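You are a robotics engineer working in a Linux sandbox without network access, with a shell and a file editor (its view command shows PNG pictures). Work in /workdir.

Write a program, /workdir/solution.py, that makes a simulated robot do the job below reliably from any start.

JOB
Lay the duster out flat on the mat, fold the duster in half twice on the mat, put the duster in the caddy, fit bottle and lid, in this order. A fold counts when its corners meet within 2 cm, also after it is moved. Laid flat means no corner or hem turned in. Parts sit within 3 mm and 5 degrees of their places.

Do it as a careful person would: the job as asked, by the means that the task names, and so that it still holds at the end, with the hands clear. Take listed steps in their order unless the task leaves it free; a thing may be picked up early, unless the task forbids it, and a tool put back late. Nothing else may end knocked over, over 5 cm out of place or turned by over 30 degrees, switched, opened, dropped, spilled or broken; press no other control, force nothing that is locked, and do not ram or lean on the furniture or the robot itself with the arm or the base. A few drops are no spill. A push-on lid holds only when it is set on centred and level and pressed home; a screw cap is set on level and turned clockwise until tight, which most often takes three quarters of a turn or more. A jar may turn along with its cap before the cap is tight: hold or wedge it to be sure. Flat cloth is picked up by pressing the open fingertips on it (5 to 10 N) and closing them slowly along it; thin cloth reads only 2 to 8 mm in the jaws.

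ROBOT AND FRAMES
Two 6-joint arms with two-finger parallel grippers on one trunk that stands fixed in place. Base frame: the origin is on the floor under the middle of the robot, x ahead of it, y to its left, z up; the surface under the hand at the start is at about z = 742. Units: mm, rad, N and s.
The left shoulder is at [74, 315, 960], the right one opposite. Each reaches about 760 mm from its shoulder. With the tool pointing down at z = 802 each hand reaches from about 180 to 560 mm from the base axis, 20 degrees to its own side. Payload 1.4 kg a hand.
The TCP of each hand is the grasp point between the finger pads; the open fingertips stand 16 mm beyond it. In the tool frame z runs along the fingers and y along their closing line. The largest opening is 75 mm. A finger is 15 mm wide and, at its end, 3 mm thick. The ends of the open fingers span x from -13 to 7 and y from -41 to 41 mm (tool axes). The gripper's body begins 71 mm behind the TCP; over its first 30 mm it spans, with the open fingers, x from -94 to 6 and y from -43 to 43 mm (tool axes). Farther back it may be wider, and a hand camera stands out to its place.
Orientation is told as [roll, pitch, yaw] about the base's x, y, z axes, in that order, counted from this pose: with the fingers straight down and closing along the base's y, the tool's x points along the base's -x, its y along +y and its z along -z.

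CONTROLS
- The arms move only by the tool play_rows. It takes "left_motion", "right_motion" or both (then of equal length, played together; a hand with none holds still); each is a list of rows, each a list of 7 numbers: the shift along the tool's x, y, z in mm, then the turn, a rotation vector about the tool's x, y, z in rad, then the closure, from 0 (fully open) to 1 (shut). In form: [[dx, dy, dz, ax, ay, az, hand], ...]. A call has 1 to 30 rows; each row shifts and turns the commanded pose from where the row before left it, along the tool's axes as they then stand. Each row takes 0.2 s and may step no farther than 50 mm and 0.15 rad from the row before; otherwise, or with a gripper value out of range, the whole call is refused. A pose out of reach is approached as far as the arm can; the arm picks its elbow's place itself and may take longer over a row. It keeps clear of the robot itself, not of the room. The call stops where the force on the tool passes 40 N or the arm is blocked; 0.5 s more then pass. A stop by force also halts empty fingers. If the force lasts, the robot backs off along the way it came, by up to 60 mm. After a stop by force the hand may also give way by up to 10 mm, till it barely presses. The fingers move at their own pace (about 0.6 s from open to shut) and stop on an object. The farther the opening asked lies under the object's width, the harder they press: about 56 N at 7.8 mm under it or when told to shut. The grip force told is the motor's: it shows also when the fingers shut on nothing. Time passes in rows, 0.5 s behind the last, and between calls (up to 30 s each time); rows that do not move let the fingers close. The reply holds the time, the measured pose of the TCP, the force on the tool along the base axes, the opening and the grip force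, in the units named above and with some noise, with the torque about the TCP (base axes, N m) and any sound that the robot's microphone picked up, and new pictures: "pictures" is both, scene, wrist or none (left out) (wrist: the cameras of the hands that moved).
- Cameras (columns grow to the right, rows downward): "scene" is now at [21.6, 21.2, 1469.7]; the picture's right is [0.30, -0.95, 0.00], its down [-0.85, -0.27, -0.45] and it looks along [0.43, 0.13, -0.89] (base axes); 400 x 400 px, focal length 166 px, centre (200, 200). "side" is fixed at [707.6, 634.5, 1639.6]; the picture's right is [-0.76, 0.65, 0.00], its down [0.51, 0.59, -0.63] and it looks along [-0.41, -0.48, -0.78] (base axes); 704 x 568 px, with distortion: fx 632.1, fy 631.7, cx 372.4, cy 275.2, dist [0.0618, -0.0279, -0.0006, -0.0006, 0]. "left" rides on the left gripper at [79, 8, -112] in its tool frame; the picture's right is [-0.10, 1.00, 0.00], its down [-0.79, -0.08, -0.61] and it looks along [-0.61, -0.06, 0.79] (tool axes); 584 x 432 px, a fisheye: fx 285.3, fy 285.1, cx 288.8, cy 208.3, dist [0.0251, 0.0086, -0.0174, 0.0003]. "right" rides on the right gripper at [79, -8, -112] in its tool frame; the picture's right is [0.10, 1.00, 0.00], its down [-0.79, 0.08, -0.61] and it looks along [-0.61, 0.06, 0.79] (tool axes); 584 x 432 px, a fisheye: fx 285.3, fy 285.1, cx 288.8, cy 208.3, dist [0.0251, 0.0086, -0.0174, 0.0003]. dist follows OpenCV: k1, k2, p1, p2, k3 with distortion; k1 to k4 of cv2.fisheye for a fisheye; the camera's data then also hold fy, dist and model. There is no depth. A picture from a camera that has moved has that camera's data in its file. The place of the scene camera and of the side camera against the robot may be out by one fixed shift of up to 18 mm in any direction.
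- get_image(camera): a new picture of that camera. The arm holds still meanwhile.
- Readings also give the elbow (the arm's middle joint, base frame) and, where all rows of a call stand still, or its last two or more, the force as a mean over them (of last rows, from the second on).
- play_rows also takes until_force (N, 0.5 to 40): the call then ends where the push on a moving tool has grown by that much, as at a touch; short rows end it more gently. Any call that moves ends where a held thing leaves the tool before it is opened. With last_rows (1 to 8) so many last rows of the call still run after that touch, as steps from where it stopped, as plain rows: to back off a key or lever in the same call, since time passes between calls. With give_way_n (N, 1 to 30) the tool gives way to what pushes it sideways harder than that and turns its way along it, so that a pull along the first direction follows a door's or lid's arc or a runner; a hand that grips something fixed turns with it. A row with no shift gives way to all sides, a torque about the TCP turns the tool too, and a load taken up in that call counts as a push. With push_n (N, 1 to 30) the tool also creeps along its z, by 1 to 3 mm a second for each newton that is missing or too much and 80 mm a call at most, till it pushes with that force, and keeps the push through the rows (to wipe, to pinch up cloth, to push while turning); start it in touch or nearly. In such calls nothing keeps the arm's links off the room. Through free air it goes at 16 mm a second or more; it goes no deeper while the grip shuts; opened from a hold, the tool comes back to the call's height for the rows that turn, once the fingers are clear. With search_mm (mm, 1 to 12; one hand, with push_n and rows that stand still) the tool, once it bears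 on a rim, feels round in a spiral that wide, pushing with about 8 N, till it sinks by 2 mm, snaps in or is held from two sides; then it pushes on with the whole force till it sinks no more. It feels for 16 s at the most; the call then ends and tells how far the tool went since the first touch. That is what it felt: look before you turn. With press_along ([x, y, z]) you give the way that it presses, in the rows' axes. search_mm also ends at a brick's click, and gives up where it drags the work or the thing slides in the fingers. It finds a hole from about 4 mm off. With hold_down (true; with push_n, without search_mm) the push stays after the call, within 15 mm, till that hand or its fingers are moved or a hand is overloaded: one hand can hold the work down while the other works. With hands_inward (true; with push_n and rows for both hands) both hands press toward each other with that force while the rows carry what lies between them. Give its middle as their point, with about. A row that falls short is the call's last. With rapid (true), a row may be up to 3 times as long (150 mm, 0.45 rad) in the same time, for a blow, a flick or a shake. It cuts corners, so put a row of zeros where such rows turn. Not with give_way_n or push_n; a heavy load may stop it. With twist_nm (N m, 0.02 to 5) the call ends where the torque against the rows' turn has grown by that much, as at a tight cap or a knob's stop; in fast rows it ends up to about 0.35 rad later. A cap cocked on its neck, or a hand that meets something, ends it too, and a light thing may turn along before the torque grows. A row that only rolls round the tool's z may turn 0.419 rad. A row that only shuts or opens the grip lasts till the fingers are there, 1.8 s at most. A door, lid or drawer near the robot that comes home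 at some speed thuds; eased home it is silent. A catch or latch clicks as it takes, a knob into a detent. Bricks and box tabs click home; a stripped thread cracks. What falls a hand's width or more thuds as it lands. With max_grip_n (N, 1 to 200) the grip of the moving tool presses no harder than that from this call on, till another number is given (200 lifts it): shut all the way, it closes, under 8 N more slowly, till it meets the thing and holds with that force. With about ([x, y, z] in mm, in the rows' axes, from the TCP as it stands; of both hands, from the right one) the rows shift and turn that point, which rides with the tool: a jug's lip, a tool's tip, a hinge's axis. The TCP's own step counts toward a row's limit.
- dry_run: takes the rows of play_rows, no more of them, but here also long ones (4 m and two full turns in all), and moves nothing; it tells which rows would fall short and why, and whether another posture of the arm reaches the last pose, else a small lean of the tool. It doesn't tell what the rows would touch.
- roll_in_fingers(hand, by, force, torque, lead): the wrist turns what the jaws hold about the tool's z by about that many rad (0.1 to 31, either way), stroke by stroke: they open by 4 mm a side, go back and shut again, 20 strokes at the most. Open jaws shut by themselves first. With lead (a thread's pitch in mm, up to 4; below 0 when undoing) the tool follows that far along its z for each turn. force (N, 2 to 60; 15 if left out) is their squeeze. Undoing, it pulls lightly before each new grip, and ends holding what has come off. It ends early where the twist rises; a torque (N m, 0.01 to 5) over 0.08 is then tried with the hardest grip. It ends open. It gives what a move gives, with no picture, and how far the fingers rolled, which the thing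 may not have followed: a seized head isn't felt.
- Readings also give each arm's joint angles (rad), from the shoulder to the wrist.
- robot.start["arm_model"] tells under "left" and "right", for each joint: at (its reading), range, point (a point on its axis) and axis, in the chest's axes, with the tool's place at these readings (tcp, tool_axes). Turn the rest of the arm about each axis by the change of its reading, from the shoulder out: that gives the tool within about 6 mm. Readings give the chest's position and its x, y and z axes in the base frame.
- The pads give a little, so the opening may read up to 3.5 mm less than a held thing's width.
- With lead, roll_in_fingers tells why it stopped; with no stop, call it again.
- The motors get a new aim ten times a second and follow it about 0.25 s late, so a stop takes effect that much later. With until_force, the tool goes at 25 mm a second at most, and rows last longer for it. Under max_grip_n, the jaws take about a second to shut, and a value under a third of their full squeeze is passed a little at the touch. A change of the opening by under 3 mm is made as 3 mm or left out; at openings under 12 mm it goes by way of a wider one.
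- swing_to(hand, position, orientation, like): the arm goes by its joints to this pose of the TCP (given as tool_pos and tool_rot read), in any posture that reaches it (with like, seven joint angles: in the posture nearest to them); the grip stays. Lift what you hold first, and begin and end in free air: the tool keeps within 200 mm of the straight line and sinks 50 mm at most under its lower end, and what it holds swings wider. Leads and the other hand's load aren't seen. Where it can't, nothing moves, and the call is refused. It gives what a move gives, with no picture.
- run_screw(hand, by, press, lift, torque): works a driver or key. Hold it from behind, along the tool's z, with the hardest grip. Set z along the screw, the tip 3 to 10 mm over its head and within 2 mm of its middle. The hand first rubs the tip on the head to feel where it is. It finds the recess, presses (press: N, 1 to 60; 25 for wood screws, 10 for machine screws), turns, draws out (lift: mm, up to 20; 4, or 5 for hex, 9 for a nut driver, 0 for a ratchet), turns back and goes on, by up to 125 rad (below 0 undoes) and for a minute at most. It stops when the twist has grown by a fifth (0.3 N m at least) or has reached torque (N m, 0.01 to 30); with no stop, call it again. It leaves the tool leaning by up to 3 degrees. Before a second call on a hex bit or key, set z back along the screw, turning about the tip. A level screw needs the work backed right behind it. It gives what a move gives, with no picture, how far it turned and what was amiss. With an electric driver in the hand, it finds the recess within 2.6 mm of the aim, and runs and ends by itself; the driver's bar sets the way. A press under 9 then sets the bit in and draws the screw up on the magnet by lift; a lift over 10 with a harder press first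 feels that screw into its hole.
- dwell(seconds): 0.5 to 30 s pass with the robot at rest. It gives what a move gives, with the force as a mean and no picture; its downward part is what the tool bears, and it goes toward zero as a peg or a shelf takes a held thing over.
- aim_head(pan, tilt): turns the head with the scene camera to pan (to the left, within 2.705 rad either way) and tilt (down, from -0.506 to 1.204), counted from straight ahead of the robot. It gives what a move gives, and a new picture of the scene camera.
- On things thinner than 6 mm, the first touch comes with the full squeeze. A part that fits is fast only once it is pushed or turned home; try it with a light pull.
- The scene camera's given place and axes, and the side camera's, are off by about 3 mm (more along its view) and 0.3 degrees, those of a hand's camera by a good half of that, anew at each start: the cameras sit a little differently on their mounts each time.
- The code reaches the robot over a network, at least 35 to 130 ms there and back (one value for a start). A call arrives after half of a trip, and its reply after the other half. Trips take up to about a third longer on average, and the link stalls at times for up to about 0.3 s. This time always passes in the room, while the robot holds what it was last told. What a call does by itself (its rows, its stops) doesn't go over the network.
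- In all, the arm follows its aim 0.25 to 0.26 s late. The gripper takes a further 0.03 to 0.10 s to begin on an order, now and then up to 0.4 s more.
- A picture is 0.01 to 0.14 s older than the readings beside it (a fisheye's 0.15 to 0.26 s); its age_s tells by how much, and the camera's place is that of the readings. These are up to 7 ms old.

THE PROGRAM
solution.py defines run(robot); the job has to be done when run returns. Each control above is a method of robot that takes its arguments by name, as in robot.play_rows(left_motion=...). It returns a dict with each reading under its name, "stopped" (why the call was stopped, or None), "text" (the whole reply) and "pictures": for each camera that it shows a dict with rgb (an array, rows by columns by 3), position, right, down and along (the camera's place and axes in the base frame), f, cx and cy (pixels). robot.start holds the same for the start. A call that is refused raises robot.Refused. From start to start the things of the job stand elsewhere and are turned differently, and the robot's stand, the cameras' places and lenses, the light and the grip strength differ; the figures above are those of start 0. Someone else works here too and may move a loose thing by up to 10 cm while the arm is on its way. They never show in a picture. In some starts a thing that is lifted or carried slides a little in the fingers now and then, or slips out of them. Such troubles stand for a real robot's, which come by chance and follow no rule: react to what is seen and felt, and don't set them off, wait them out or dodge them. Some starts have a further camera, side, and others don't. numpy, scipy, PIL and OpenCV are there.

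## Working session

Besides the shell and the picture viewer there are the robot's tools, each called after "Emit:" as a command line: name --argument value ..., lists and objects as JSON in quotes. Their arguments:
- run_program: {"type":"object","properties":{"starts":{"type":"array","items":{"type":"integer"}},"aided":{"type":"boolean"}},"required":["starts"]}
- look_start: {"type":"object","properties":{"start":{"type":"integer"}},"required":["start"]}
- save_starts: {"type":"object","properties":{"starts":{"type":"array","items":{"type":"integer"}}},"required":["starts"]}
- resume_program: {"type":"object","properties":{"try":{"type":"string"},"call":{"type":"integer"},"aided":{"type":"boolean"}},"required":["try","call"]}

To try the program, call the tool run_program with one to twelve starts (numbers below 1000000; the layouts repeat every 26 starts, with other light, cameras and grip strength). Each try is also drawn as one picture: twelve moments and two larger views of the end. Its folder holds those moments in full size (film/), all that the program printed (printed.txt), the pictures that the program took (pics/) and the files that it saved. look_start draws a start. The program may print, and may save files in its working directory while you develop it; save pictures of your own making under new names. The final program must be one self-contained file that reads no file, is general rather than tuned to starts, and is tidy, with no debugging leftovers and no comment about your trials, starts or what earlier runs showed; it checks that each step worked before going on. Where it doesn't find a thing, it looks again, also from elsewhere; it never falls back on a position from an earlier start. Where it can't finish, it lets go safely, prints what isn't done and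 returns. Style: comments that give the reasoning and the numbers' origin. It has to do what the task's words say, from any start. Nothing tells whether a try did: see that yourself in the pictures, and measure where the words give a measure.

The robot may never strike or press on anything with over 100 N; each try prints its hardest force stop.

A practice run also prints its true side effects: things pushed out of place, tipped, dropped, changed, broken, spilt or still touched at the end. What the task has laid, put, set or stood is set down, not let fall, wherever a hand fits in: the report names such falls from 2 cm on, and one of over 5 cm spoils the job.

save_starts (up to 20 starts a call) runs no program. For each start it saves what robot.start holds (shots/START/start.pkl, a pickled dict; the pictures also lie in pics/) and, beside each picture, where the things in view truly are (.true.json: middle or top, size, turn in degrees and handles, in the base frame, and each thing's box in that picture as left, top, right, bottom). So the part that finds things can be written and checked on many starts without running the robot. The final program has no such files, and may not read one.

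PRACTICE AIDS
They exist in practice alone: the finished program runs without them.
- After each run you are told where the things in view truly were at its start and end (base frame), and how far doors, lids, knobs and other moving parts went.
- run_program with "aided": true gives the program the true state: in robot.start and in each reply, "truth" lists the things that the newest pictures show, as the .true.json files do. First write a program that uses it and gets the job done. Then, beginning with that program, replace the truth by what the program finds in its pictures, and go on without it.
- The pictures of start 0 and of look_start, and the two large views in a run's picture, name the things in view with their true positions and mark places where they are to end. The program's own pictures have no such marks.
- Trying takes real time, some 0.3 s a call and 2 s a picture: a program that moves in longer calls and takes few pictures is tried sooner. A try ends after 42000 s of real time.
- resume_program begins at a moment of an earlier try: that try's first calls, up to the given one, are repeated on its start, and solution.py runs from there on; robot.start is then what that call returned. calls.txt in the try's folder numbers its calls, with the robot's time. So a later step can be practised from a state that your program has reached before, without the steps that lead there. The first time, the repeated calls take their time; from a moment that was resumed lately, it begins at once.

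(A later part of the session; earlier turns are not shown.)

```bash
cd /workdir && ls && wc -l src/*.py e10.py && cat build.sh && cat e10.py
```

```text
build.sh
caldata.pkl
cz.py
e1.py
e10.py
e2.py
e3.py
e4.py
e5.py
e6.py
e7.py
e8.py
e9.py
ed.py
hs.py
hv.py
kin.py
ld.py
lib.py
mock.py
mont.py
mot0.py
old
pics
rr.py
runs
rv.py
shots
show_truth.py
sm.py
solution.py
src
start0
t1.py
t10.py
t11.py
t12.py
t13.py
t14.py
t15.py
t16.py
t17.py
t18.py
t19.py
t2.py
t20.py
t21.py
t22.py
t23.py
t24.py
t25.py
t26.py
t27.py
t28.py
t29.py
t3.py
t30.py
t31.py
t32.py
t33.py
t34.py
t35.py
t36.py
t37.py
t4.py
t5.py
t6.py
t7.py
t8.py
t9.py
v
vis.py
vw.py
vw2.py
    90 src/dev.py
   263 src/p01_geometry.py
   187 src/p02_camera.py
   449 src/p03_arm.py
   125 src/p04_looking.py
   204 src/p05_parts_sight.py
   166 src/p06_cloth_sight.py
   248 src/p07_pinching.py
   372 src/p08_opening.py
   255 src/p09_folding.py
   404 src/p10_parts_work.py
    10 src/p11_main.py
   203 e10.py
  2976 total
#!/bin/bash
cd /workdir
cat src/p[0-9]*.py | grep -v '#DEV$' > lib.py
if [ "$1" = dev ]; then cat src/p[0-9]*.py src/dev.py $2 > solution.py; else cp lib.py solution.py; fi
python3 -c "import ast;ast.parse(open('solution.py').read());ast.parse(open('lib.py').read())"
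def stack_grips(rig, hand, spot, out, inward, V, pitches=PITCHES, facing=False):
    kind, depth, inset = V['kind'], V['depth'], V['inset']
    diag = unit(out - inward)
    if kind == 'S':
        offset, closing, bite, draw, face = -depth*diag, left_of(diag), min(2*depth+18, 75), 0, -diag
    elif kind == 'T':
        offset, closing, bite, draw, face = inset*inward - 26*out, -out, 44, 1, inward
    else:
        if kind == 'L': out, inward = -inward, -out
        if kind == 'D': out, inset = diag, 0
        clear = 4 if kind == 'D' else 8
        bite = min(depth+clear, 75); offset, closing, draw, face = inset*inward + (clear-bite/2)*out, -out, 1, inward
    yaws = [heading(face)] if facing else heading(closing) + np.array([-.5, .5])*np.pi
    gs = []
    for more, st in stances_at(rig, hand, at(spot.tip[:2]+offset, MAT_Z), yaws, pitches):
        if abs(along(st.yaw) @ closing) > .25: continue
        g = Grip(spot if isinstance(spot, Corner) else None, st, bite, draw*bite/2*closing, more, V['step']/2 if kind not in 'ST' else 0)
        if not V['keep']: g.step = 0
        g.full = draw*bite/2*closing
        if not V['drawn']: g.draw *= 0
        g.tip = spot.tip; gs.append(g)
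    return gs
def variant(rng, layers, kinds='EEEEEESSSLD'):
    kind = rng.choice(list(kinds))
    return dict(kind=str(kind), depth=int(rng.choice([18, 24, 28] if kind == 'S' else [36, 48, 48, 62])), inset=int(rng.choice([10, 20])),
                step=float(rng.choice([0, 1.2, 2.4])*layers), keep=int(rng.random() < .5), drawn=int(rng.random() < .8), force=float(rng.choice([3, 7])), press=int(rng.random() < .35))
def snap(rig, hand, label):
    dev_look(rig, [hand], label); return own(rig)
def release(rig, hands, press=0):
    if press: return let_go(rig, hands, 12)
    arms = {h: rig.arms[h] for h in hands}; w = {h: min(a.grip.bite+12, OPENING) for h, a in arms.items()}
    rig.rub({h: -a.grip.shift(a.stance)*w[h]/a.grip.bite for h, a in arms.items()}, w, 0, 7); rise(rig, hands)
def union_tip(c, out, inward):
    return (c[:, :2] @ out).max()*out + (c[:, :2] @ inward).min()*inward
def trial(rig, hand, ids, out, inward, V, keep_hold=False):
    c0 = own(rig)[ids]; spot = Spot(union_tip(c0, out, inward), unit(out-inward))
    gs = [g for g in stack_grips(rig, hand, spot, out, inward, V, V['pitches'], V['pitches'][0] > .3) if grips_gap(rig, {hand: g}) > 0]
    if not gs: say('no stance', V); return None
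    g = gs[0] if 'twist' not in V else min(gs, key=lambda g: g.cost + 2*max(abs(wrap(g.stance.yaw+V['twist'])-.1)-1.6, 0))
    got = pinch(rig, {hand: g}, V['force'], lift=45); w = rig.arms[hand].width
    c1 = snap(rig, hand, 'held'); loc = lambda c: np.c_[(c[:, :2]-spot.tip[:2]) @ out, (c[:, :2]-spot.tip[:2]) @ inward, c[:, 2]-MAT_Z]
    ok = bool(got) and (c1[ids, 2] > MAT_Z+28).all()
    txt = ['TRIAL', len(ids), json.dumps({k: v for k, v in V.items() if k != 'pitches'}), 'pitch %.1f' % g.stance.pitch, 'ids', list(map(int, ids)), 'OK' if ok else 'BAD', 'w', w, 'before', loc(c0).round().astype(int).tolist(), 'held', loc(c1[ids]).round().astype(int).tolist()]
    if ok and keep_hold: say(*txt); return True
    if got:
        rig.line(({hand: Stance(g.shut().tips+(3+len(ids)/2)*UP*(not V['press']), g.stance.yaw, g.stance.pitch)}, 10), still=1); release(rig, [hand], V['press'])
    else: rise(rig, [hand])
    say(*txt, 'after', loc(snap(rig, hand, 'after')[ids]).round().astype(int).tolist())
    return bool(ok) and not keep_hold
def look_fold(rig, centre, way, half):
    d = survey(rig, SIDE, Square(centre, 0, half), 360); box = d.rectangle(way); dev_fold(rig, d, box, box.outside(d.border)); return d, box
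def end_ids(rig, strip, end):
    return np.argsort(-end*(own(rig)[:, :2] @ strip.axes[1]))[:2]
def strip_trials(rig, strip, rng, n):
    hand = 'right' if strip.axes[0][1] > 0 else 'left'; park(rig, [OTHER[hand]]); res = []
    for k in range(n):
        ends = [(norm(np.diff(own(rig)[end_ids(rig, strip, e)], axis=0)), e) for e in (1, -1)]
        good = [e for gap_, e in ends if gap_ < 16]
        if not good: break
        e = good[(k//2) % len(good)]
        V = variant(rng, 2); V['pitches'] = [.5] if V['kind'] in 'ES' and rng.random() < .55 else PITCHES
        r = trial(rig, hand, end_ids(rig, strip, e), e*strip.axes[1], strip.axes[0], V)
        if r is None: V['pitches'] = PITCHES; r = trial(rig, hand, end_ids(rig, strip, e), e*strip.axes[1], strip.axes[0], V)
        res.append((V, r))
    return res
def corner_near(duster, place, out):
    near = [c for c in duster.corners if norm(c.tip[:2]-place) < 22 and c.out @ out > .7]
    return min(near, key=lambda c: norm(c.tip[:2]-place)) if near else Spot(place, out)
class Doubling:
    def __init__(s, rig, grips, way, end, length):
        s.rig, s.way, s.end, s.length = rig, way, end, length
        s.base = {h: Stance(g.shut().tips, g.stance.yaw, g.stance.pitch) for h, g in grips.items()}
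        s.hem = np.mean([g.tip[:2] for g in grips.values()], axis=0); s.depth = DUSTER-length
    def at(s, place, height):
        return {h: st.moved(at(place+s.depth*s.way-s.hem, 0)).raised_to(MAT_Z+height).eased(h) for h, st in s.base.items()}
    def out(s):
        first, L = s.hem-s.depth*s.way, s.length
        return [(s.at(first-15*s.way, 110), 20), (s.at((first+s.end+60*s.way)/2-10*s.way, 215), 26), (s.at(s.end+65*s.way, L+22), 26), (s.at(s.end-20*s.way, L-35), 22),
                (s.at(s.end-205*s.way, L-148), 22), (s.at(s.end-165*s.way, L-160), 14)]
    def back(s, end):
        R = s.length-DUSTER/2
        return [(s.at(end+(-DUSTER/2+a*R)*s.way, b*R+6), st) for a, b, st in ((.35, .74, 16), (.71, .5, 14), (.92, .2, 10), (1, 0, 6))]
    def cost(s):
        cost = 0
        for st, _ in s.out()[2:5]+s.back(s.end)[-1:]:
            leans = [x.lean(h) for h, x in st.items()]
            if None in leans or min(body_gap(h, inverse(h, *x.leant(h, l))[0]) for (h, x), l in zip(st.items(), leans)) < 0: return np.inf
            cost += sum(leans)*(1 if st['left'].tips[2] < 800 else .3)+max(-s.rig.stance_gap(st), 0)/10+sum(abs(wrap(x.yaw-s.base[h].yaw)) for h, x in st.items())
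        return cost
def plan_doubling(rig, duster, strip, V, Vc):
    closed = 'left' if strip.axes[0][1] > 0 else 'right'; op = OTHER[closed]; best = np.inf, None, None
    for e in (1, -1):
        out = e*strip.axes[1]
        spots = {h: (corner_near(duster, strip.place((sd*strip.half[0], e*strip.half[1])), unit(out+sd*strip.axes[0])), -sd*strip.axes[0]) for h, sd in ((closed, 1), (op, -1))}
        for po, pc in sorted(product((.2, .35, .5, .65), (.35, .5, .65, .8)), key=lambda p: 1.4*p[0]+p[1]):
            gs = {h: stack_grips(rig, h, spots[h][0], out, spots[h][1], v, [p], True)[:1] for h, v, p in ((op, V, po), (closed, Vc, pc))}
            if not all(gs.values()): continue
            gs = {h: g[0] for h, g in gs.items()}
            if grips_gap(rig, gs) < 4: continue
            length = DUSTER-np.mean([g.overhang(out) if g.spot else (g.tip-g.shut().tips)[:2] @ out for g in gs.values()])
            for wish in product((350, 390, 430), (-40, 10, 60)):
                ext = 74*np.abs(left_of(out))+100*np.abs(out)
                d = Doubling(rig, gs, out, rig.floor.nearest(wish, ext+14)+74*out, length)
                best = min(best, (sum(g.cost for g in gs.values())+d.cost()+.001*norm(d.end-74*out-(400, -20)), gs, d), key=lambda b: b[0])
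            break
    if best[1] is None: raise Failed('no plan for doubling')
    say('DOUBLING cost', float(best[0]), 'way', best[2].way*100, 'end', best[2].end, 'length', float(best[2].length), 'pitches', [g.stance.pitch for g in best[1].values()], 'open', op)
    return best[1], best[2], op
def double(rig, duster, strip, V, Vc, first):
    grips, d, op = plan_doubling(rig, duster, strip, V, Vc); e = np.sign(d.way @ strip.axes[1]); ids = end_ids(rig, strip, e); far = end_ids(rig, strip, -e); c0 = own(rig)
    if first:
        got = pinch(rig, {OTHER[op]: grips[OTHER[op]]}, V['force'], lift=first)
        got += pinch(rig, {op: grips[op]}, V['force'], lift=40)
    else: got = pinch(rig, grips, V['force'], lift=40)
    c1 = snap(rig, op, 'held'); ok = len(got) == 2 and (c1[ids, 2] > MAT_Z+24).all()
    say('PAIR', json.dumps(V), Vc['kind'], 'first', first, 'ids', ids.tolist(), 'OK' if ok else 'BAD', 'w', [rig.arms[h].width for h in (op, OTHER[op])], 'gap0', norm(np.diff(c0[ids], axis=0)), 'held', (c1[ids]-at(grips[op].tip, MAT_Z)).round().tolist())
    if not ok:
        if got: rig.line(({h: d.base[h].moved(4*UP) for h in got}, 10), still=1); release(rig, got, 0)
        rise(rig, SIDE); return None
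    legs = d.out(); rig.line(*legs[:3], still=1); dev_look(rig, [], 'draped')
    if len(holding(rig)) < 2: raise Failed('slipped')
    rig.line(*legs[3:], still=3)
    views = [rig.look(h) for h in SIDE]; dev_look(rig, [], 'tent')
    side = grips[op].tip[:2]-d.hem; want = d.end+side; true = own(rig)[far, :2].mean(0); seen = []
    for v in views:
        cs = [c for c in Sighting(v, want, 110).corners if c.out @ unit(d.way+unit(side)) > .75 and norm(c.tip[:2]-want) < 60]
        seen += [c.tip[:2] for c in sorted(cs, key=lambda c: norm(c.tip[:2]-want))[:1]]
    say('TAIL true-want', np.array([(true-want) @ d.way, (true-want) @ unit(side)]), 'pair', (own(rig)[far]-at(true, MAT_Z)).round().tolist(), 'seen-true', [(x-true).round().tolist() for x in seen])
    rig.line(*d.back(true-side), still=1); rig.settle(SIDE, tries=2); dev_look(rig, [op], 'laid')
    release(rig, SIDE, 0)
    c = snap(rig, op, 'after'); say('DOUBLED', np.c_[(c[:, :2]-true) @ d.way, (c[:, :2]-true) @ unit(side), c[:, 2]-MAT_Z][[*ids, *far]].round().tolist(), 'max', gaps(rig).max())
    return true-side-74*d.way, d.way
def redrape(rig, duster, strip):
    grips = {}
    for h, e in zip(SIDE, (1, -1) if strip.axes[1][1] > 0 else (-1, 1)):
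        grips[h] = grips_at(rig, h, Spot(strip.place((strip.half[0], e*strip.half[1])), e*strip.axes[1], raised=True), -15*e*strip.axes[1]-17*strip.axes[0], strip.axes[0], 44)[0]
    if len(pinch(rig, grips)) < 2: raise Failed('no hold for redrape')
    st = {h: a.stance for h, a in rig.arms.items()}; slant = TwoHands(st).line-np.pi/2
    d = Drape(rig, st, rig.floor.nearest(strip.centre, 172), slant, np.sign(along(slant) @ strip.axes[0])); d.perform(); return d
def carry(rig, way, lead, twist):
    hand, caddy = 'right', rig.caddy; st = rig.arms[hand].stance; g = rig.arms[hand].grip
    end = caddy.centre+(104-(g.tip-g.shut().tips)[:2] @ lead)*way+np.zeros(2)
    run = unit(way+.25*min([*caddy.axes, *-caddy.axes], key=lambda a: a[1]))
    def over(back, z):
        p = end-back*run; return {hand: Stance(at(p, z), wrist_yaw(hand, p, st.yaw+twist))}
    rig.line((over(290, 800), 16), (over(215, 828), 16), still=1); dev_look(rig, [], 'carried')
    if hand not in holding(rig): raise Failed('slipped')
    rig.line((over(90, 828), 16), still=1); dev_look(rig, [], 'carried')
    rig.line((over(35, 800), 14), (over(0, 754), 10), still=1); dev_look(rig, [hand], 'inside')
    rig.rub({hand: -g.shift(rig.arms[hand].stance)*.7}, {hand: .7*g.bite}, 0, 5); rig.arms[hand].grip = None
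    rig.line((rig.shifted([hand], 25*UP), 8), (rig.shifted([hand], 120*UP), 20))
def run(robot):
    global json; import json
    robot = Spy(robot); rig = Rig(robot); DEV['limit'] = 760; i = DEV['var'] % 12; rng = np.random.default_rng(DEV['var']); DEV['excess'] = DEV['stray'] = 20
    try:
        calibrate(rig); DEV['rig'] = rig; take_stock(rig); opener = Opener(rig); work = work_square(rig); stage = 'open'; tested = i % 2; res = []; tries = 0
        for _ in range(80):
            try:
                if stage == 'open':
                    duster = survey(rig, SIDE, Square(work.centre, work.yaw, work.half+30))
                    if duster is None or rig.mat.outside(duster.centre) > 0: fetch(rig); continue
                    dev_round(rig, duster)
                    if opener.is_done(duster) or (DEV['t'] > 330 and duster.spread > .955):
                        drape = fold_once(rig, duster); drape.perform(); stage = 'strip'; centre, way = drape.centre, drape.way; opener = Opener(rig)
                    else: opener.step(duster)
                elif stage == 'strip':
                    duster, strip = look_fold(rig, centre, way, 175); centre, way = strip.centre, strip.axes[0]; save_state(rig, '1_%d' % DEV['calls'])
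                    eg = [norm(np.diff(own(rig)[end_ids(rig, strip, e)], axis=0)) for e in (1, -1)]
                    if not .42 < duster.spread < .58 or max(eg) > 60: stage = 'open'
                    elif max(eg) > 17 and tries >= 0: tries = -1; drape = redrape(rig, duster, strip); centre, way = drape.centre, drape.way
                    elif not tested or (tries >= 4 and tries % 3 == 1): tested = 1; tries = max(tries, 0)+(tries > 0); res += strip_trials(rig, strip, rng, 8)
                    else:
                        good = [V for V, r in res if r and V['kind'] in 'ES']
                        V = dict(good[rng.integers(len(good))]) if good and tries < 2 else variant(rng, 2, 'EEES') if tries > 0 else dict(kind='ES'[i == 5 or i == 11], depth=[48, 24][i == 5 or i == 11], inset=12, step=2.4, keep=0, drawn=1, force=6.)
                        V.pop('pitches', 0); V['drawn'] = 1; tries = max(tries, 0)+1
                        Vc = dict(V, kind='T', inset=12) if V['kind'] == 'S' or (i//2+tries) % 2 else dict(V, inset=14)
                        r = double(rig, duster, strip, V, Vc, first=25*(rng.random() < .25))
                        if r: centre, way = r; stage = 'packet'
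                elif stage == 'packet':
                    duster, box = look_fold(rig, centre, way, 110); centre = box.centre; save_state(rig, '2_%d' % DEV['calls'])
                    if gaps(rig).max() > 50: stage = 'open'; continue
                    park(rig, ['left']); locate_caddy(rig); c = own(rig)[:, :2].mean(0)
                    ax = [a*np.sign(a @ (c-box.centre)) for a in box.axes]; lead = unit(ax[0]+ax[1])
                    ways = [unit(sx*rig.caddy.axes[0]+sy*rig.caddy.axes[1]) for sx in (1, -1) for sy in (1, -1)]; ways = [w for w in ways if w[1] < 0]
                    def wcost(w):
                        x = rig.caddy.centre[0]-200*w[0]*.8
                        return abs(wrap(heading(w)-heading(lead)))+max(x-520, 290-x, 0)/40
                    cway = min(ways, key=wcost); twist = wrap(heading(cway)-heading(lead))
                    for k in range(5):
                        V = variant(rng, 4, 'EESSLD'); V['pitches'] = PITCHES; V['twist'] = round(twist, 2)
                        if trial(rig, 'right', np.arange(4), ax[0], -ax[1], V, keep_hold=True):
                            carry(rig, cway, lead, twist); lies_in_caddy(rig, box.axes[0]); say('DONE duster', gaps(rig).max()); stage = 'parts'; break
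                        if gaps(rig).max() > 45: break
                else:
                    for part in (Bottle, Lid): fit_part(rig, part); say('DONE', part.name)
                    break
            except Failed as e:
                say('FAILED', e); retreat(rig)
                if stage == 'parts': break
                if stage == 'strip': tries += 1
            except (IndexError, AttributeError, TypeError, ValueError):
                import traceback; say('CRASH', traceback.format_exc()); retreat(rig); stage = 'open'
    except TimeUp: say('TIME UP')
```

```bash
cd /workdir && cat mock.py && cat src/dev.py
```

```text
"""Kinematic stand-in for smoke tests: python3 mock.py START"""
import sys,os,pickle,json,glob,runpy,numpy as np,cv2
from scipy.spatial.transform import Rotation
import lib
from lib import *
class Refused(Exception): pass
class Mock:
    Refused=Refused
    def __init__(s,n):
        s.start=pickle.load(open(f'/workdir/shots/{n}/start.pkl','rb')); s.t=0; s.T={}; s.start['pictures'].pop('side',None)
        for f in glob.glob(f'/workdir/shots/{n}/pics/*.true.json'):
            j=json.load(open(f)); j=j if isinstance(j,list) else [v for v in j.values() if isinstance(v,list)][0]
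            for t in j: s.T[t['name']+('T' if 'top' in t else '')]=t
        s.start['truth']=list(s.T.values()); s.mat=Square(s.T['matT']['top'],0,210)
        s.pose={h:(np.array(s.start[h+'_tool_pos']),Rotation.from_euler('xyz',s.start[h+'_tool_rot']).as_matrix()@FINGERS_DOWN) for h in SIDE}
        s.w={h:75. for h in SIDE}; s.held={h:False for h in SIDE}; s.scene=s.start['pictures']['scene']; s.k=0
        c=np.array(s.T['duster']['centre'][:2]); w=s.mat.nearest((430,0),165)
        s.shapes=[c+np.array([(-60,-60),(10,-110),(60,-30),(50,70),(-10,100),(-60,40)]),
                  w+np.array([(150,-150),(150,150),(-20,60),(-150,-150)]), w+np.array([(147,-147),(147,147),(-125,135),(-105,0),(-125,-135)]),
                  w+np.array([(147,-147),(147,147),(-147,147),(-147,-147)]), w+np.array([(0,-150),(0,150),(-150,150),(-150,-150)]),w+np.array([(0,-150),(0,0),(-150,0),(-150,-150)]),w+np.array([(0,0),(0,1),(1,0)])]
        s.poly=s.shapes[0]; s.part={}; s.was={}; s.open={h:True for h in SIDE}
    def reply(s,**k):
        r=dict(t=s.t,stopped=None,text='',pictures={},truth=list(s.T.values()))
        for h in SIDE:
            p,R=s.pose[h]; r[h+'_tool_pos']=p.tolist(); r[h+'_tool_rot']=Rotation.from_matrix(R@FINGERS_DOWN).as_euler('xyz').tolist(); r[h+'_width']=s.w[h]; r[h+'_force']=[0,0,0]; r[h+'_finger_force']=0.; r[h+'_joint angles']=[0]*7
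        if all(s.held.values()) and s.pose['left'][0][2]>1000:
            d=s.pose['left'][0]-s.pose['right'][0]; over=max(norm(d)-275,0)/2
            for h in SIDE: r[h+'_tool_pos']=(s.pose[h][0]-SIDE[h]*unit(d)*over).tolist()
        r.update(k); return r
    def play_rows(s,**k):
        for h in SIDE:
            rows=k.get(h+'_motion')
            if not rows: continue
            assert len(rows)<=30
            for r in rows:
                m=3 if k.get('rapid') else 1
                assert norm(r[:3])<=50*m and norm(r[3:6])<=.15*m and 0<=r[6]<=1,r
                p,R=s.pose[h]; s.pose[h]=p+R@r[:3],R@turn(r[3:6]); w=75*(1-r[6])
                if norm((s.pose[h][0]-p)[:2])>9 and s.held[h] and 775<p[2]: s.dir=unit((s.pose[h][0]-p)[:2])
                if w<2.5 and s.w[h]>2.6 and p[2]<790 and s.open[h]: s.held[h]=True
                if w<1 and not any(s.held.values()) and p[2]<765 and s.k==2 and not s.open[h] and s.t>s.__dict__.setdefault('ti',s.t)+20: s.k=3; s.poly=s.shapes[3]
                s.open[h]=w>2.5
                if w>9 and s.held[h]:
                    s.held[h]=False
                    if not any(s.held.values()):
                        s.k=min(s.k+1,len(s.shapes)-1); s.poly=s.shapes[s.k]
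                        if s.k in (4,5):
                            a,b=s.was['left'],s.was['right']; u=unit(a-b); v=left_of(u)*np.sign(left_of(u)@s.dir); c=(a+b)/2; L=147 if s.k==4 else 74
                            s.poly=np.array([c+u*L+v*22,c-u*L+v*22,c-u*L-v*125,c+u*L-v*125]); print('laid',c,v,s.dir)
                        if s.k==6: s.poly=np.array(s.T['caddyT']['top'][:2])+np.array([(-70,-70),(70,-70),(70,70),(-70,70)])
                if s.held[h]: s.was[h]=s.pose[h][0][:2]
                s.w[h]=max(w,(w+1.6+3*(s.k>=4))*s.held[h])
                for n,hz,ww in (('polish bottle',16,31),('caddy lid',17,32)):
                    c=np.array(s.T[n]['centre'])+hz*UP
                    if w<ww and (s.part.get(h)==n or norm(c-s.pose[h][0])<14):
                        s.part[h]=n; s.w[h]=ww; s.held[h]=False; s.T[n]['centre']=(s.pose[h][0]-hz*UP).tolist()
                    elif s.part.get(h)==n: s.part[h]=None; s.T[n]['centre'][2]=742+(52 if hz==16 else 20)
            n=len(rows)
        s.t+=.2*n+.6
        if sum(s.held.values())==1 and s.k==0 and s.t>0:
            h=[h for h in SIDE if s.held[h]][0]; p=s.pose[h][0][:2]; d=unit(s.mat.centre+(0,0)-p); e=np.array([-d[1],d[0]])
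            if abs(s.mat.local(p)[1])>170: s.poly=np.array([p,p+d*260+e*75,p+d*390,p+d*290-e*50])
        return s.reply()
    def render(s,pic,hand=None):
        pic=dict(pic); v=View(pic); H,W=v.rgb.shape[:2]; uv=np.stack(np.meshgrid(np.arange(W),np.arange(H)),-1)
        P=v.on_plane(uv.reshape(-1,2),742); im=np.full((H*W,3),(150,155,160),np.float32)
        o=s.mat.outside(P); a=np.clip(.5-o/1.5,0,1)[:,None]; im=im*(1-a)+a*np.array((50,90,150))
        m=np.zeros((2400,2400),np.uint8); cv2.fillPoly(m,[np.round((s.poly+(0,600))*2).astype(np.int32)[:,::-1].copy()],1)
        P=v.on_plane(uv.reshape(-1,2),744); I=np.clip(np.round((P[:,:2]+(0,600))*2),0,2399).astype(int); im[m[I[:,0],I[:,1]]>0]=(200,180,40)
        im=im.reshape(H,W,3)
        if hand: im[behind_gripper(uv,s.w[hand])]=40
        pic['rgb']=im.astype(np.uint8); return pic
    def get_image(s,camera):
        if camera=='side': raise Refused()
        if camera=='scene': return s.reply(pictures={'scene':s.render(s.scene)})
        pic=dict(s.start['pictures'][camera]); off,M=hand_camera(camera); p,R=s.pose[camera]; A=R@M
        pic.update(position=p+R@off,right=A[:,0],down=A[:,1],along=A[:,2])
        return s.reply(pictures={camera:s.render(pic,camera)})
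    def swing_to(s,hand,position,orientation,like=None):
        s.pose[hand]=np.array(position),Rotation.from_euler('xyz',orientation).as_matrix()@FINGERS_DOWN; s.t+=1; return s.reply()
    def dwell(s,seconds): s.t+=seconds; return s.reply()
    def aim_head(s,pan,tilt):
        A=turn(pan*UP)@turn([0,tilt,0])@np.array([[0,0,1],[-1,0,0],[0,-1,0]]); s.scene=dict(s.scene,right=A[:,0],down=A[:,1],along=A[:,2]); s.t+=1
        return s.get_image('scene')
if __name__=='__main__':
    n=int(sys.argv[1]); d=f'/tmp/mock_start{n}'; os.system(f'rm -rf {d}; mkdir {d}'); m=Mock(n); os.chdir(d)
    G={'__name__':'sol'}; exec(compile(open('/workdir/solution.py').read(),'/workdir/solution.py','exec'),G)
    def fake(n,hz):
        def f(view,*a,**k):
            t=m.T[n]; return at(t['centre'],741 if t['centre'][2]<800 else t['centre'][2]-hz), turn(np.radians(t['yaw'])*UP)
        return f
    for P,n,hz in ((G['Lid'],'caddy lid',20),(G['Bottle'],'polish bottle',52)):
        P.find=P.find_near=staticmethod(fake(n,hz)); P.is_home=staticmethod(lambda *a:True); P.caddy_under=staticmethod(lambda v,p,c:c)
    G['find_caddy']=lambda *a:G['Square'](m.T['caddyT']['top'],np.radians(m.T['caddyT']['yaw']+90),96.3)
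    G["DEV"]["mock"]=1; G["run"](m); print(sys.argv[1],'ended',m.t)


# ---- development only ----
import pickle, os, time
DEV = dict(views=[], truth=None, t=0, calls=0, log=[], rig=None)
def say(*a):
    s = ' '.join(np.array2string(np.asarray(x), precision=1, suppress_small=True) if isinstance(x, np.ndarray) else ('%.2f' % x if isinstance(x, float) else str(x)) for x in a)
    with open('dev.txt', 'a') as f: f.write('[%d %.0fs] %s\n' % (DEV['calls'], DEV['t'], s))
class TimeUp(BaseException): pass
class Spy:
    def __init__(s, robot): s.r = robot; s.start = robot.start; s.Refused = robot.Refused; DEV['truth'] = robot.start.get('truth')
    def __getattr__(s, n):
        f = getattr(s.r, n)
        def g(**k):
            if DEV['t'] > DEV.get('limit', 1e9): raise TimeUp()
            r = f(**k); DEV['calls'] += 1; DEV['t'] = r.get('t', DEV['t'])
            if r.get('truth'):
                old = {t['name'] + ('T' if 'top' in t else ''): t for t in DEV['truth'] or []}
                old.update({t['name'] + ('T' if 'top' in t else ''): t for t in r['truth']}); DEV['truth'] = list(old.values())
            if r.get('stopped'): say('STOPPED', r['stopped'], '|', r.get('text','')[:0])
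            if 'sound' in r.get('text', '') or 'heard' in r.get('text', ''): say('SOUND', [l for l in r['text'].split('\n') if 'sound' in l or 'heard' in l])
            return r
        return g
def truth(name, top=False):
    for t in DEV['truth'] or []:
        if t['name'] == name and ('top' in t) == top: return t
def keep(view, label=''):
    d = {k: (np.packbits(v) if k == 'covered' else v) for k, v in view.__dict__.items() if k not in ('smooth', 'share', 'rgb')}
    os.makedirs('views', exist_ok=True); n = len(DEV['views']); DEV['views'].append(0)
    cv2.imwrite('views/%03d.png' % n, view.rgb[:, :, ::-1])
    pickle.dump((d, label, DEV['truth'], DEV['calls'], DEV['rig'] and DEV['rig'].mat and DEV['rig'].mat.__dict__), open('views/%03d.pkl' % n, 'wb'))
    du = truth('duster')
    say('view', n, label, getattr(view, 'hand', ''), getattr(view, 'support', ''), *([view.surprise * [1, 1, 1, 57, 57, 57]] if hasattr(view, 'surprise') else []), *([np.array(du['own_corners']).astype(int).tolist(), du['lies_open']] if du else []))
    return view
_look = Rig.look
def _look2(self, hand, *a, **k):
    DEV['rig'] = self
    import sys
    v=_look(self, hand, *a, **k); v.hand=hand; v.width=self.arms[hand].width
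    return keep(v, sys._getframe(1).f_code.co_name.replace('<listcomp>','look_at'))
Rig.look = _look2
def side_view(rig, label='side'):
    if 'side' in rig.robot.start['pictures']: return keep(View(rig.robot.get_image(camera='side')['pictures']['side']), label)
def _flat(o):
    if isinstance(o, Spy): return None
    if type(o).__name__ in globals() and hasattr(o, '__dict__'): return ('__obj__', type(o).__name__, _flat(o.__dict__))
    if isinstance(o, dict): return {k: _flat(v) for k, v in o.items()}
    if isinstance(o, (list, tuple)): return type(o)(_flat(v) for v in o)
    return o
def _unflat(o):
    if isinstance(o, tuple) and len(o) == 3 and isinstance(o[0], str) and o[0] == '__obj__':
        x = object.__new__(globals()[o[1]]); x.__dict__.update(_unflat(o[2])); return x
    if isinstance(o, dict): return {k: _unflat(v) for k, v in o.items()}
    if isinstance(o, (list, tuple)): return type(o)(_unflat(v) for v in o)
    return o
def save_state(obj, name):
    pickle.dump((_flat(obj), DEV['truth']), open('state_%s.pkl' % name, 'wb')); say('STATE', name)
def load_state(path, robot):
    obj, DEV['truth'] = pickle.load(open(path, 'rb')); obj = _unflat(obj); getattr(obj, 'rig', obj).robot = robot; return obj
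try: DEV['var']=int(os.getcwd().split('start')[-1].split('_')[0])
except Exception: DEV['var']=0
def offset(rig):
    return at(rig.mat.centre-np.array(truth('mat',True)['top'][:2]),0)
def own(rig):
    return np.array(truth('duster')['own_corners'])+offset(rig)
def dev_pinch(rig,grips,shifts):
    for h,g in grips.items():
        c=g.spot or Spot(g.stance.tips,None); d=np.linalg.norm(own(rig)[:,:2]-c.tip[:2]-shifts[h][:2],axis=1) if truth('duster') else np.zeros(1)
        say('PINCH',h,type(c).__name__,c.tip,'q',float(getattr(c,'quality',0)),'angle',float(getattr(c,'angle',0)),'own',int(d.argmin()),float(d.min()),'bite',g.bite,'draw',g.draw,'cost',float(g.cost),'yaw',int(np.degrees(wrap(g.stance.yaw))),'pitch',g.stance.pitch,'shift',shifts[h],'err',rig.arms[h].tips()-g.stance.tips-shifts[h],'F',rig.arms[h].force)
def dev_look(rig,hands,label):
    if not DEV.get('looks',1): return
    for h in hands:
        v=View(rig.robot.get_image(camera=h)['pictures'][h]); a=rig.arms[h]; a.calibration.correct(v,a.read,a.q,a.lag(),None); v.hand=h; v.width=a.width
        keep(v,label); say('  tips',h,a.tips(),'w',a.width)
    if label in ('hang','draped','carried','inside','tent','shaken','unshaken') and not side_view(rig,label+'_side'):
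        keep(View(rig.robot.get_image(camera='scene')['pictures']['scene']),label+'_scene')
def gaps(rig):
    c=own(rig); return np.array([np.linalg.norm(c[i]-c[j]) for i,j in ((0,1),(1,2),(2,3),(3,0),(0,2),(1,3))])
def dev_fold(rig,duster,box,stray):
    say('FOLD size',2*box.half,'at',box.centre,'yaw',box.yaw,'stray',float(stray.min()),float(stray.max()),'spread',duster.spread,*(['gaps',gaps(rig),'top',truth('duster')['top_z'],'open',truth('duster')['lies_open']] if truth('duster') else []))
def dev_part(rig,hand,part):
    rig.look(hand,learn=False); dev_parts(rig)
def dev_parts(rig):
    if truth('caddy'):
        c=Square(truth('caddy',True)['top'],np.radians(truth('caddy',True)['yaw']+90),0)
        say('  TRUE', *[x for n in ('polish bottle','caddy lid') for x in (n,c.local(truth(n)['centre']),truth(n)['foot_top_z'],truth(n)['yaw'],truth(n)['tilt'])],'caddy',truth('caddy')['centre'],truth('caddy')['yaw'])
def dev_round(rig,duster):
    n=DEV['round']=DEV.get('round',-1)+1
    du=truth('duster')
    say('ROUND',n,'spread',duster.spread,*(['true',du['lies_open'],'top',du['top_z'],'gaps',gaps(rig)] if du else []),'unseen',duster.unseen,[round(float(c.quality),2) for c in duster.corners[:4]])
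```

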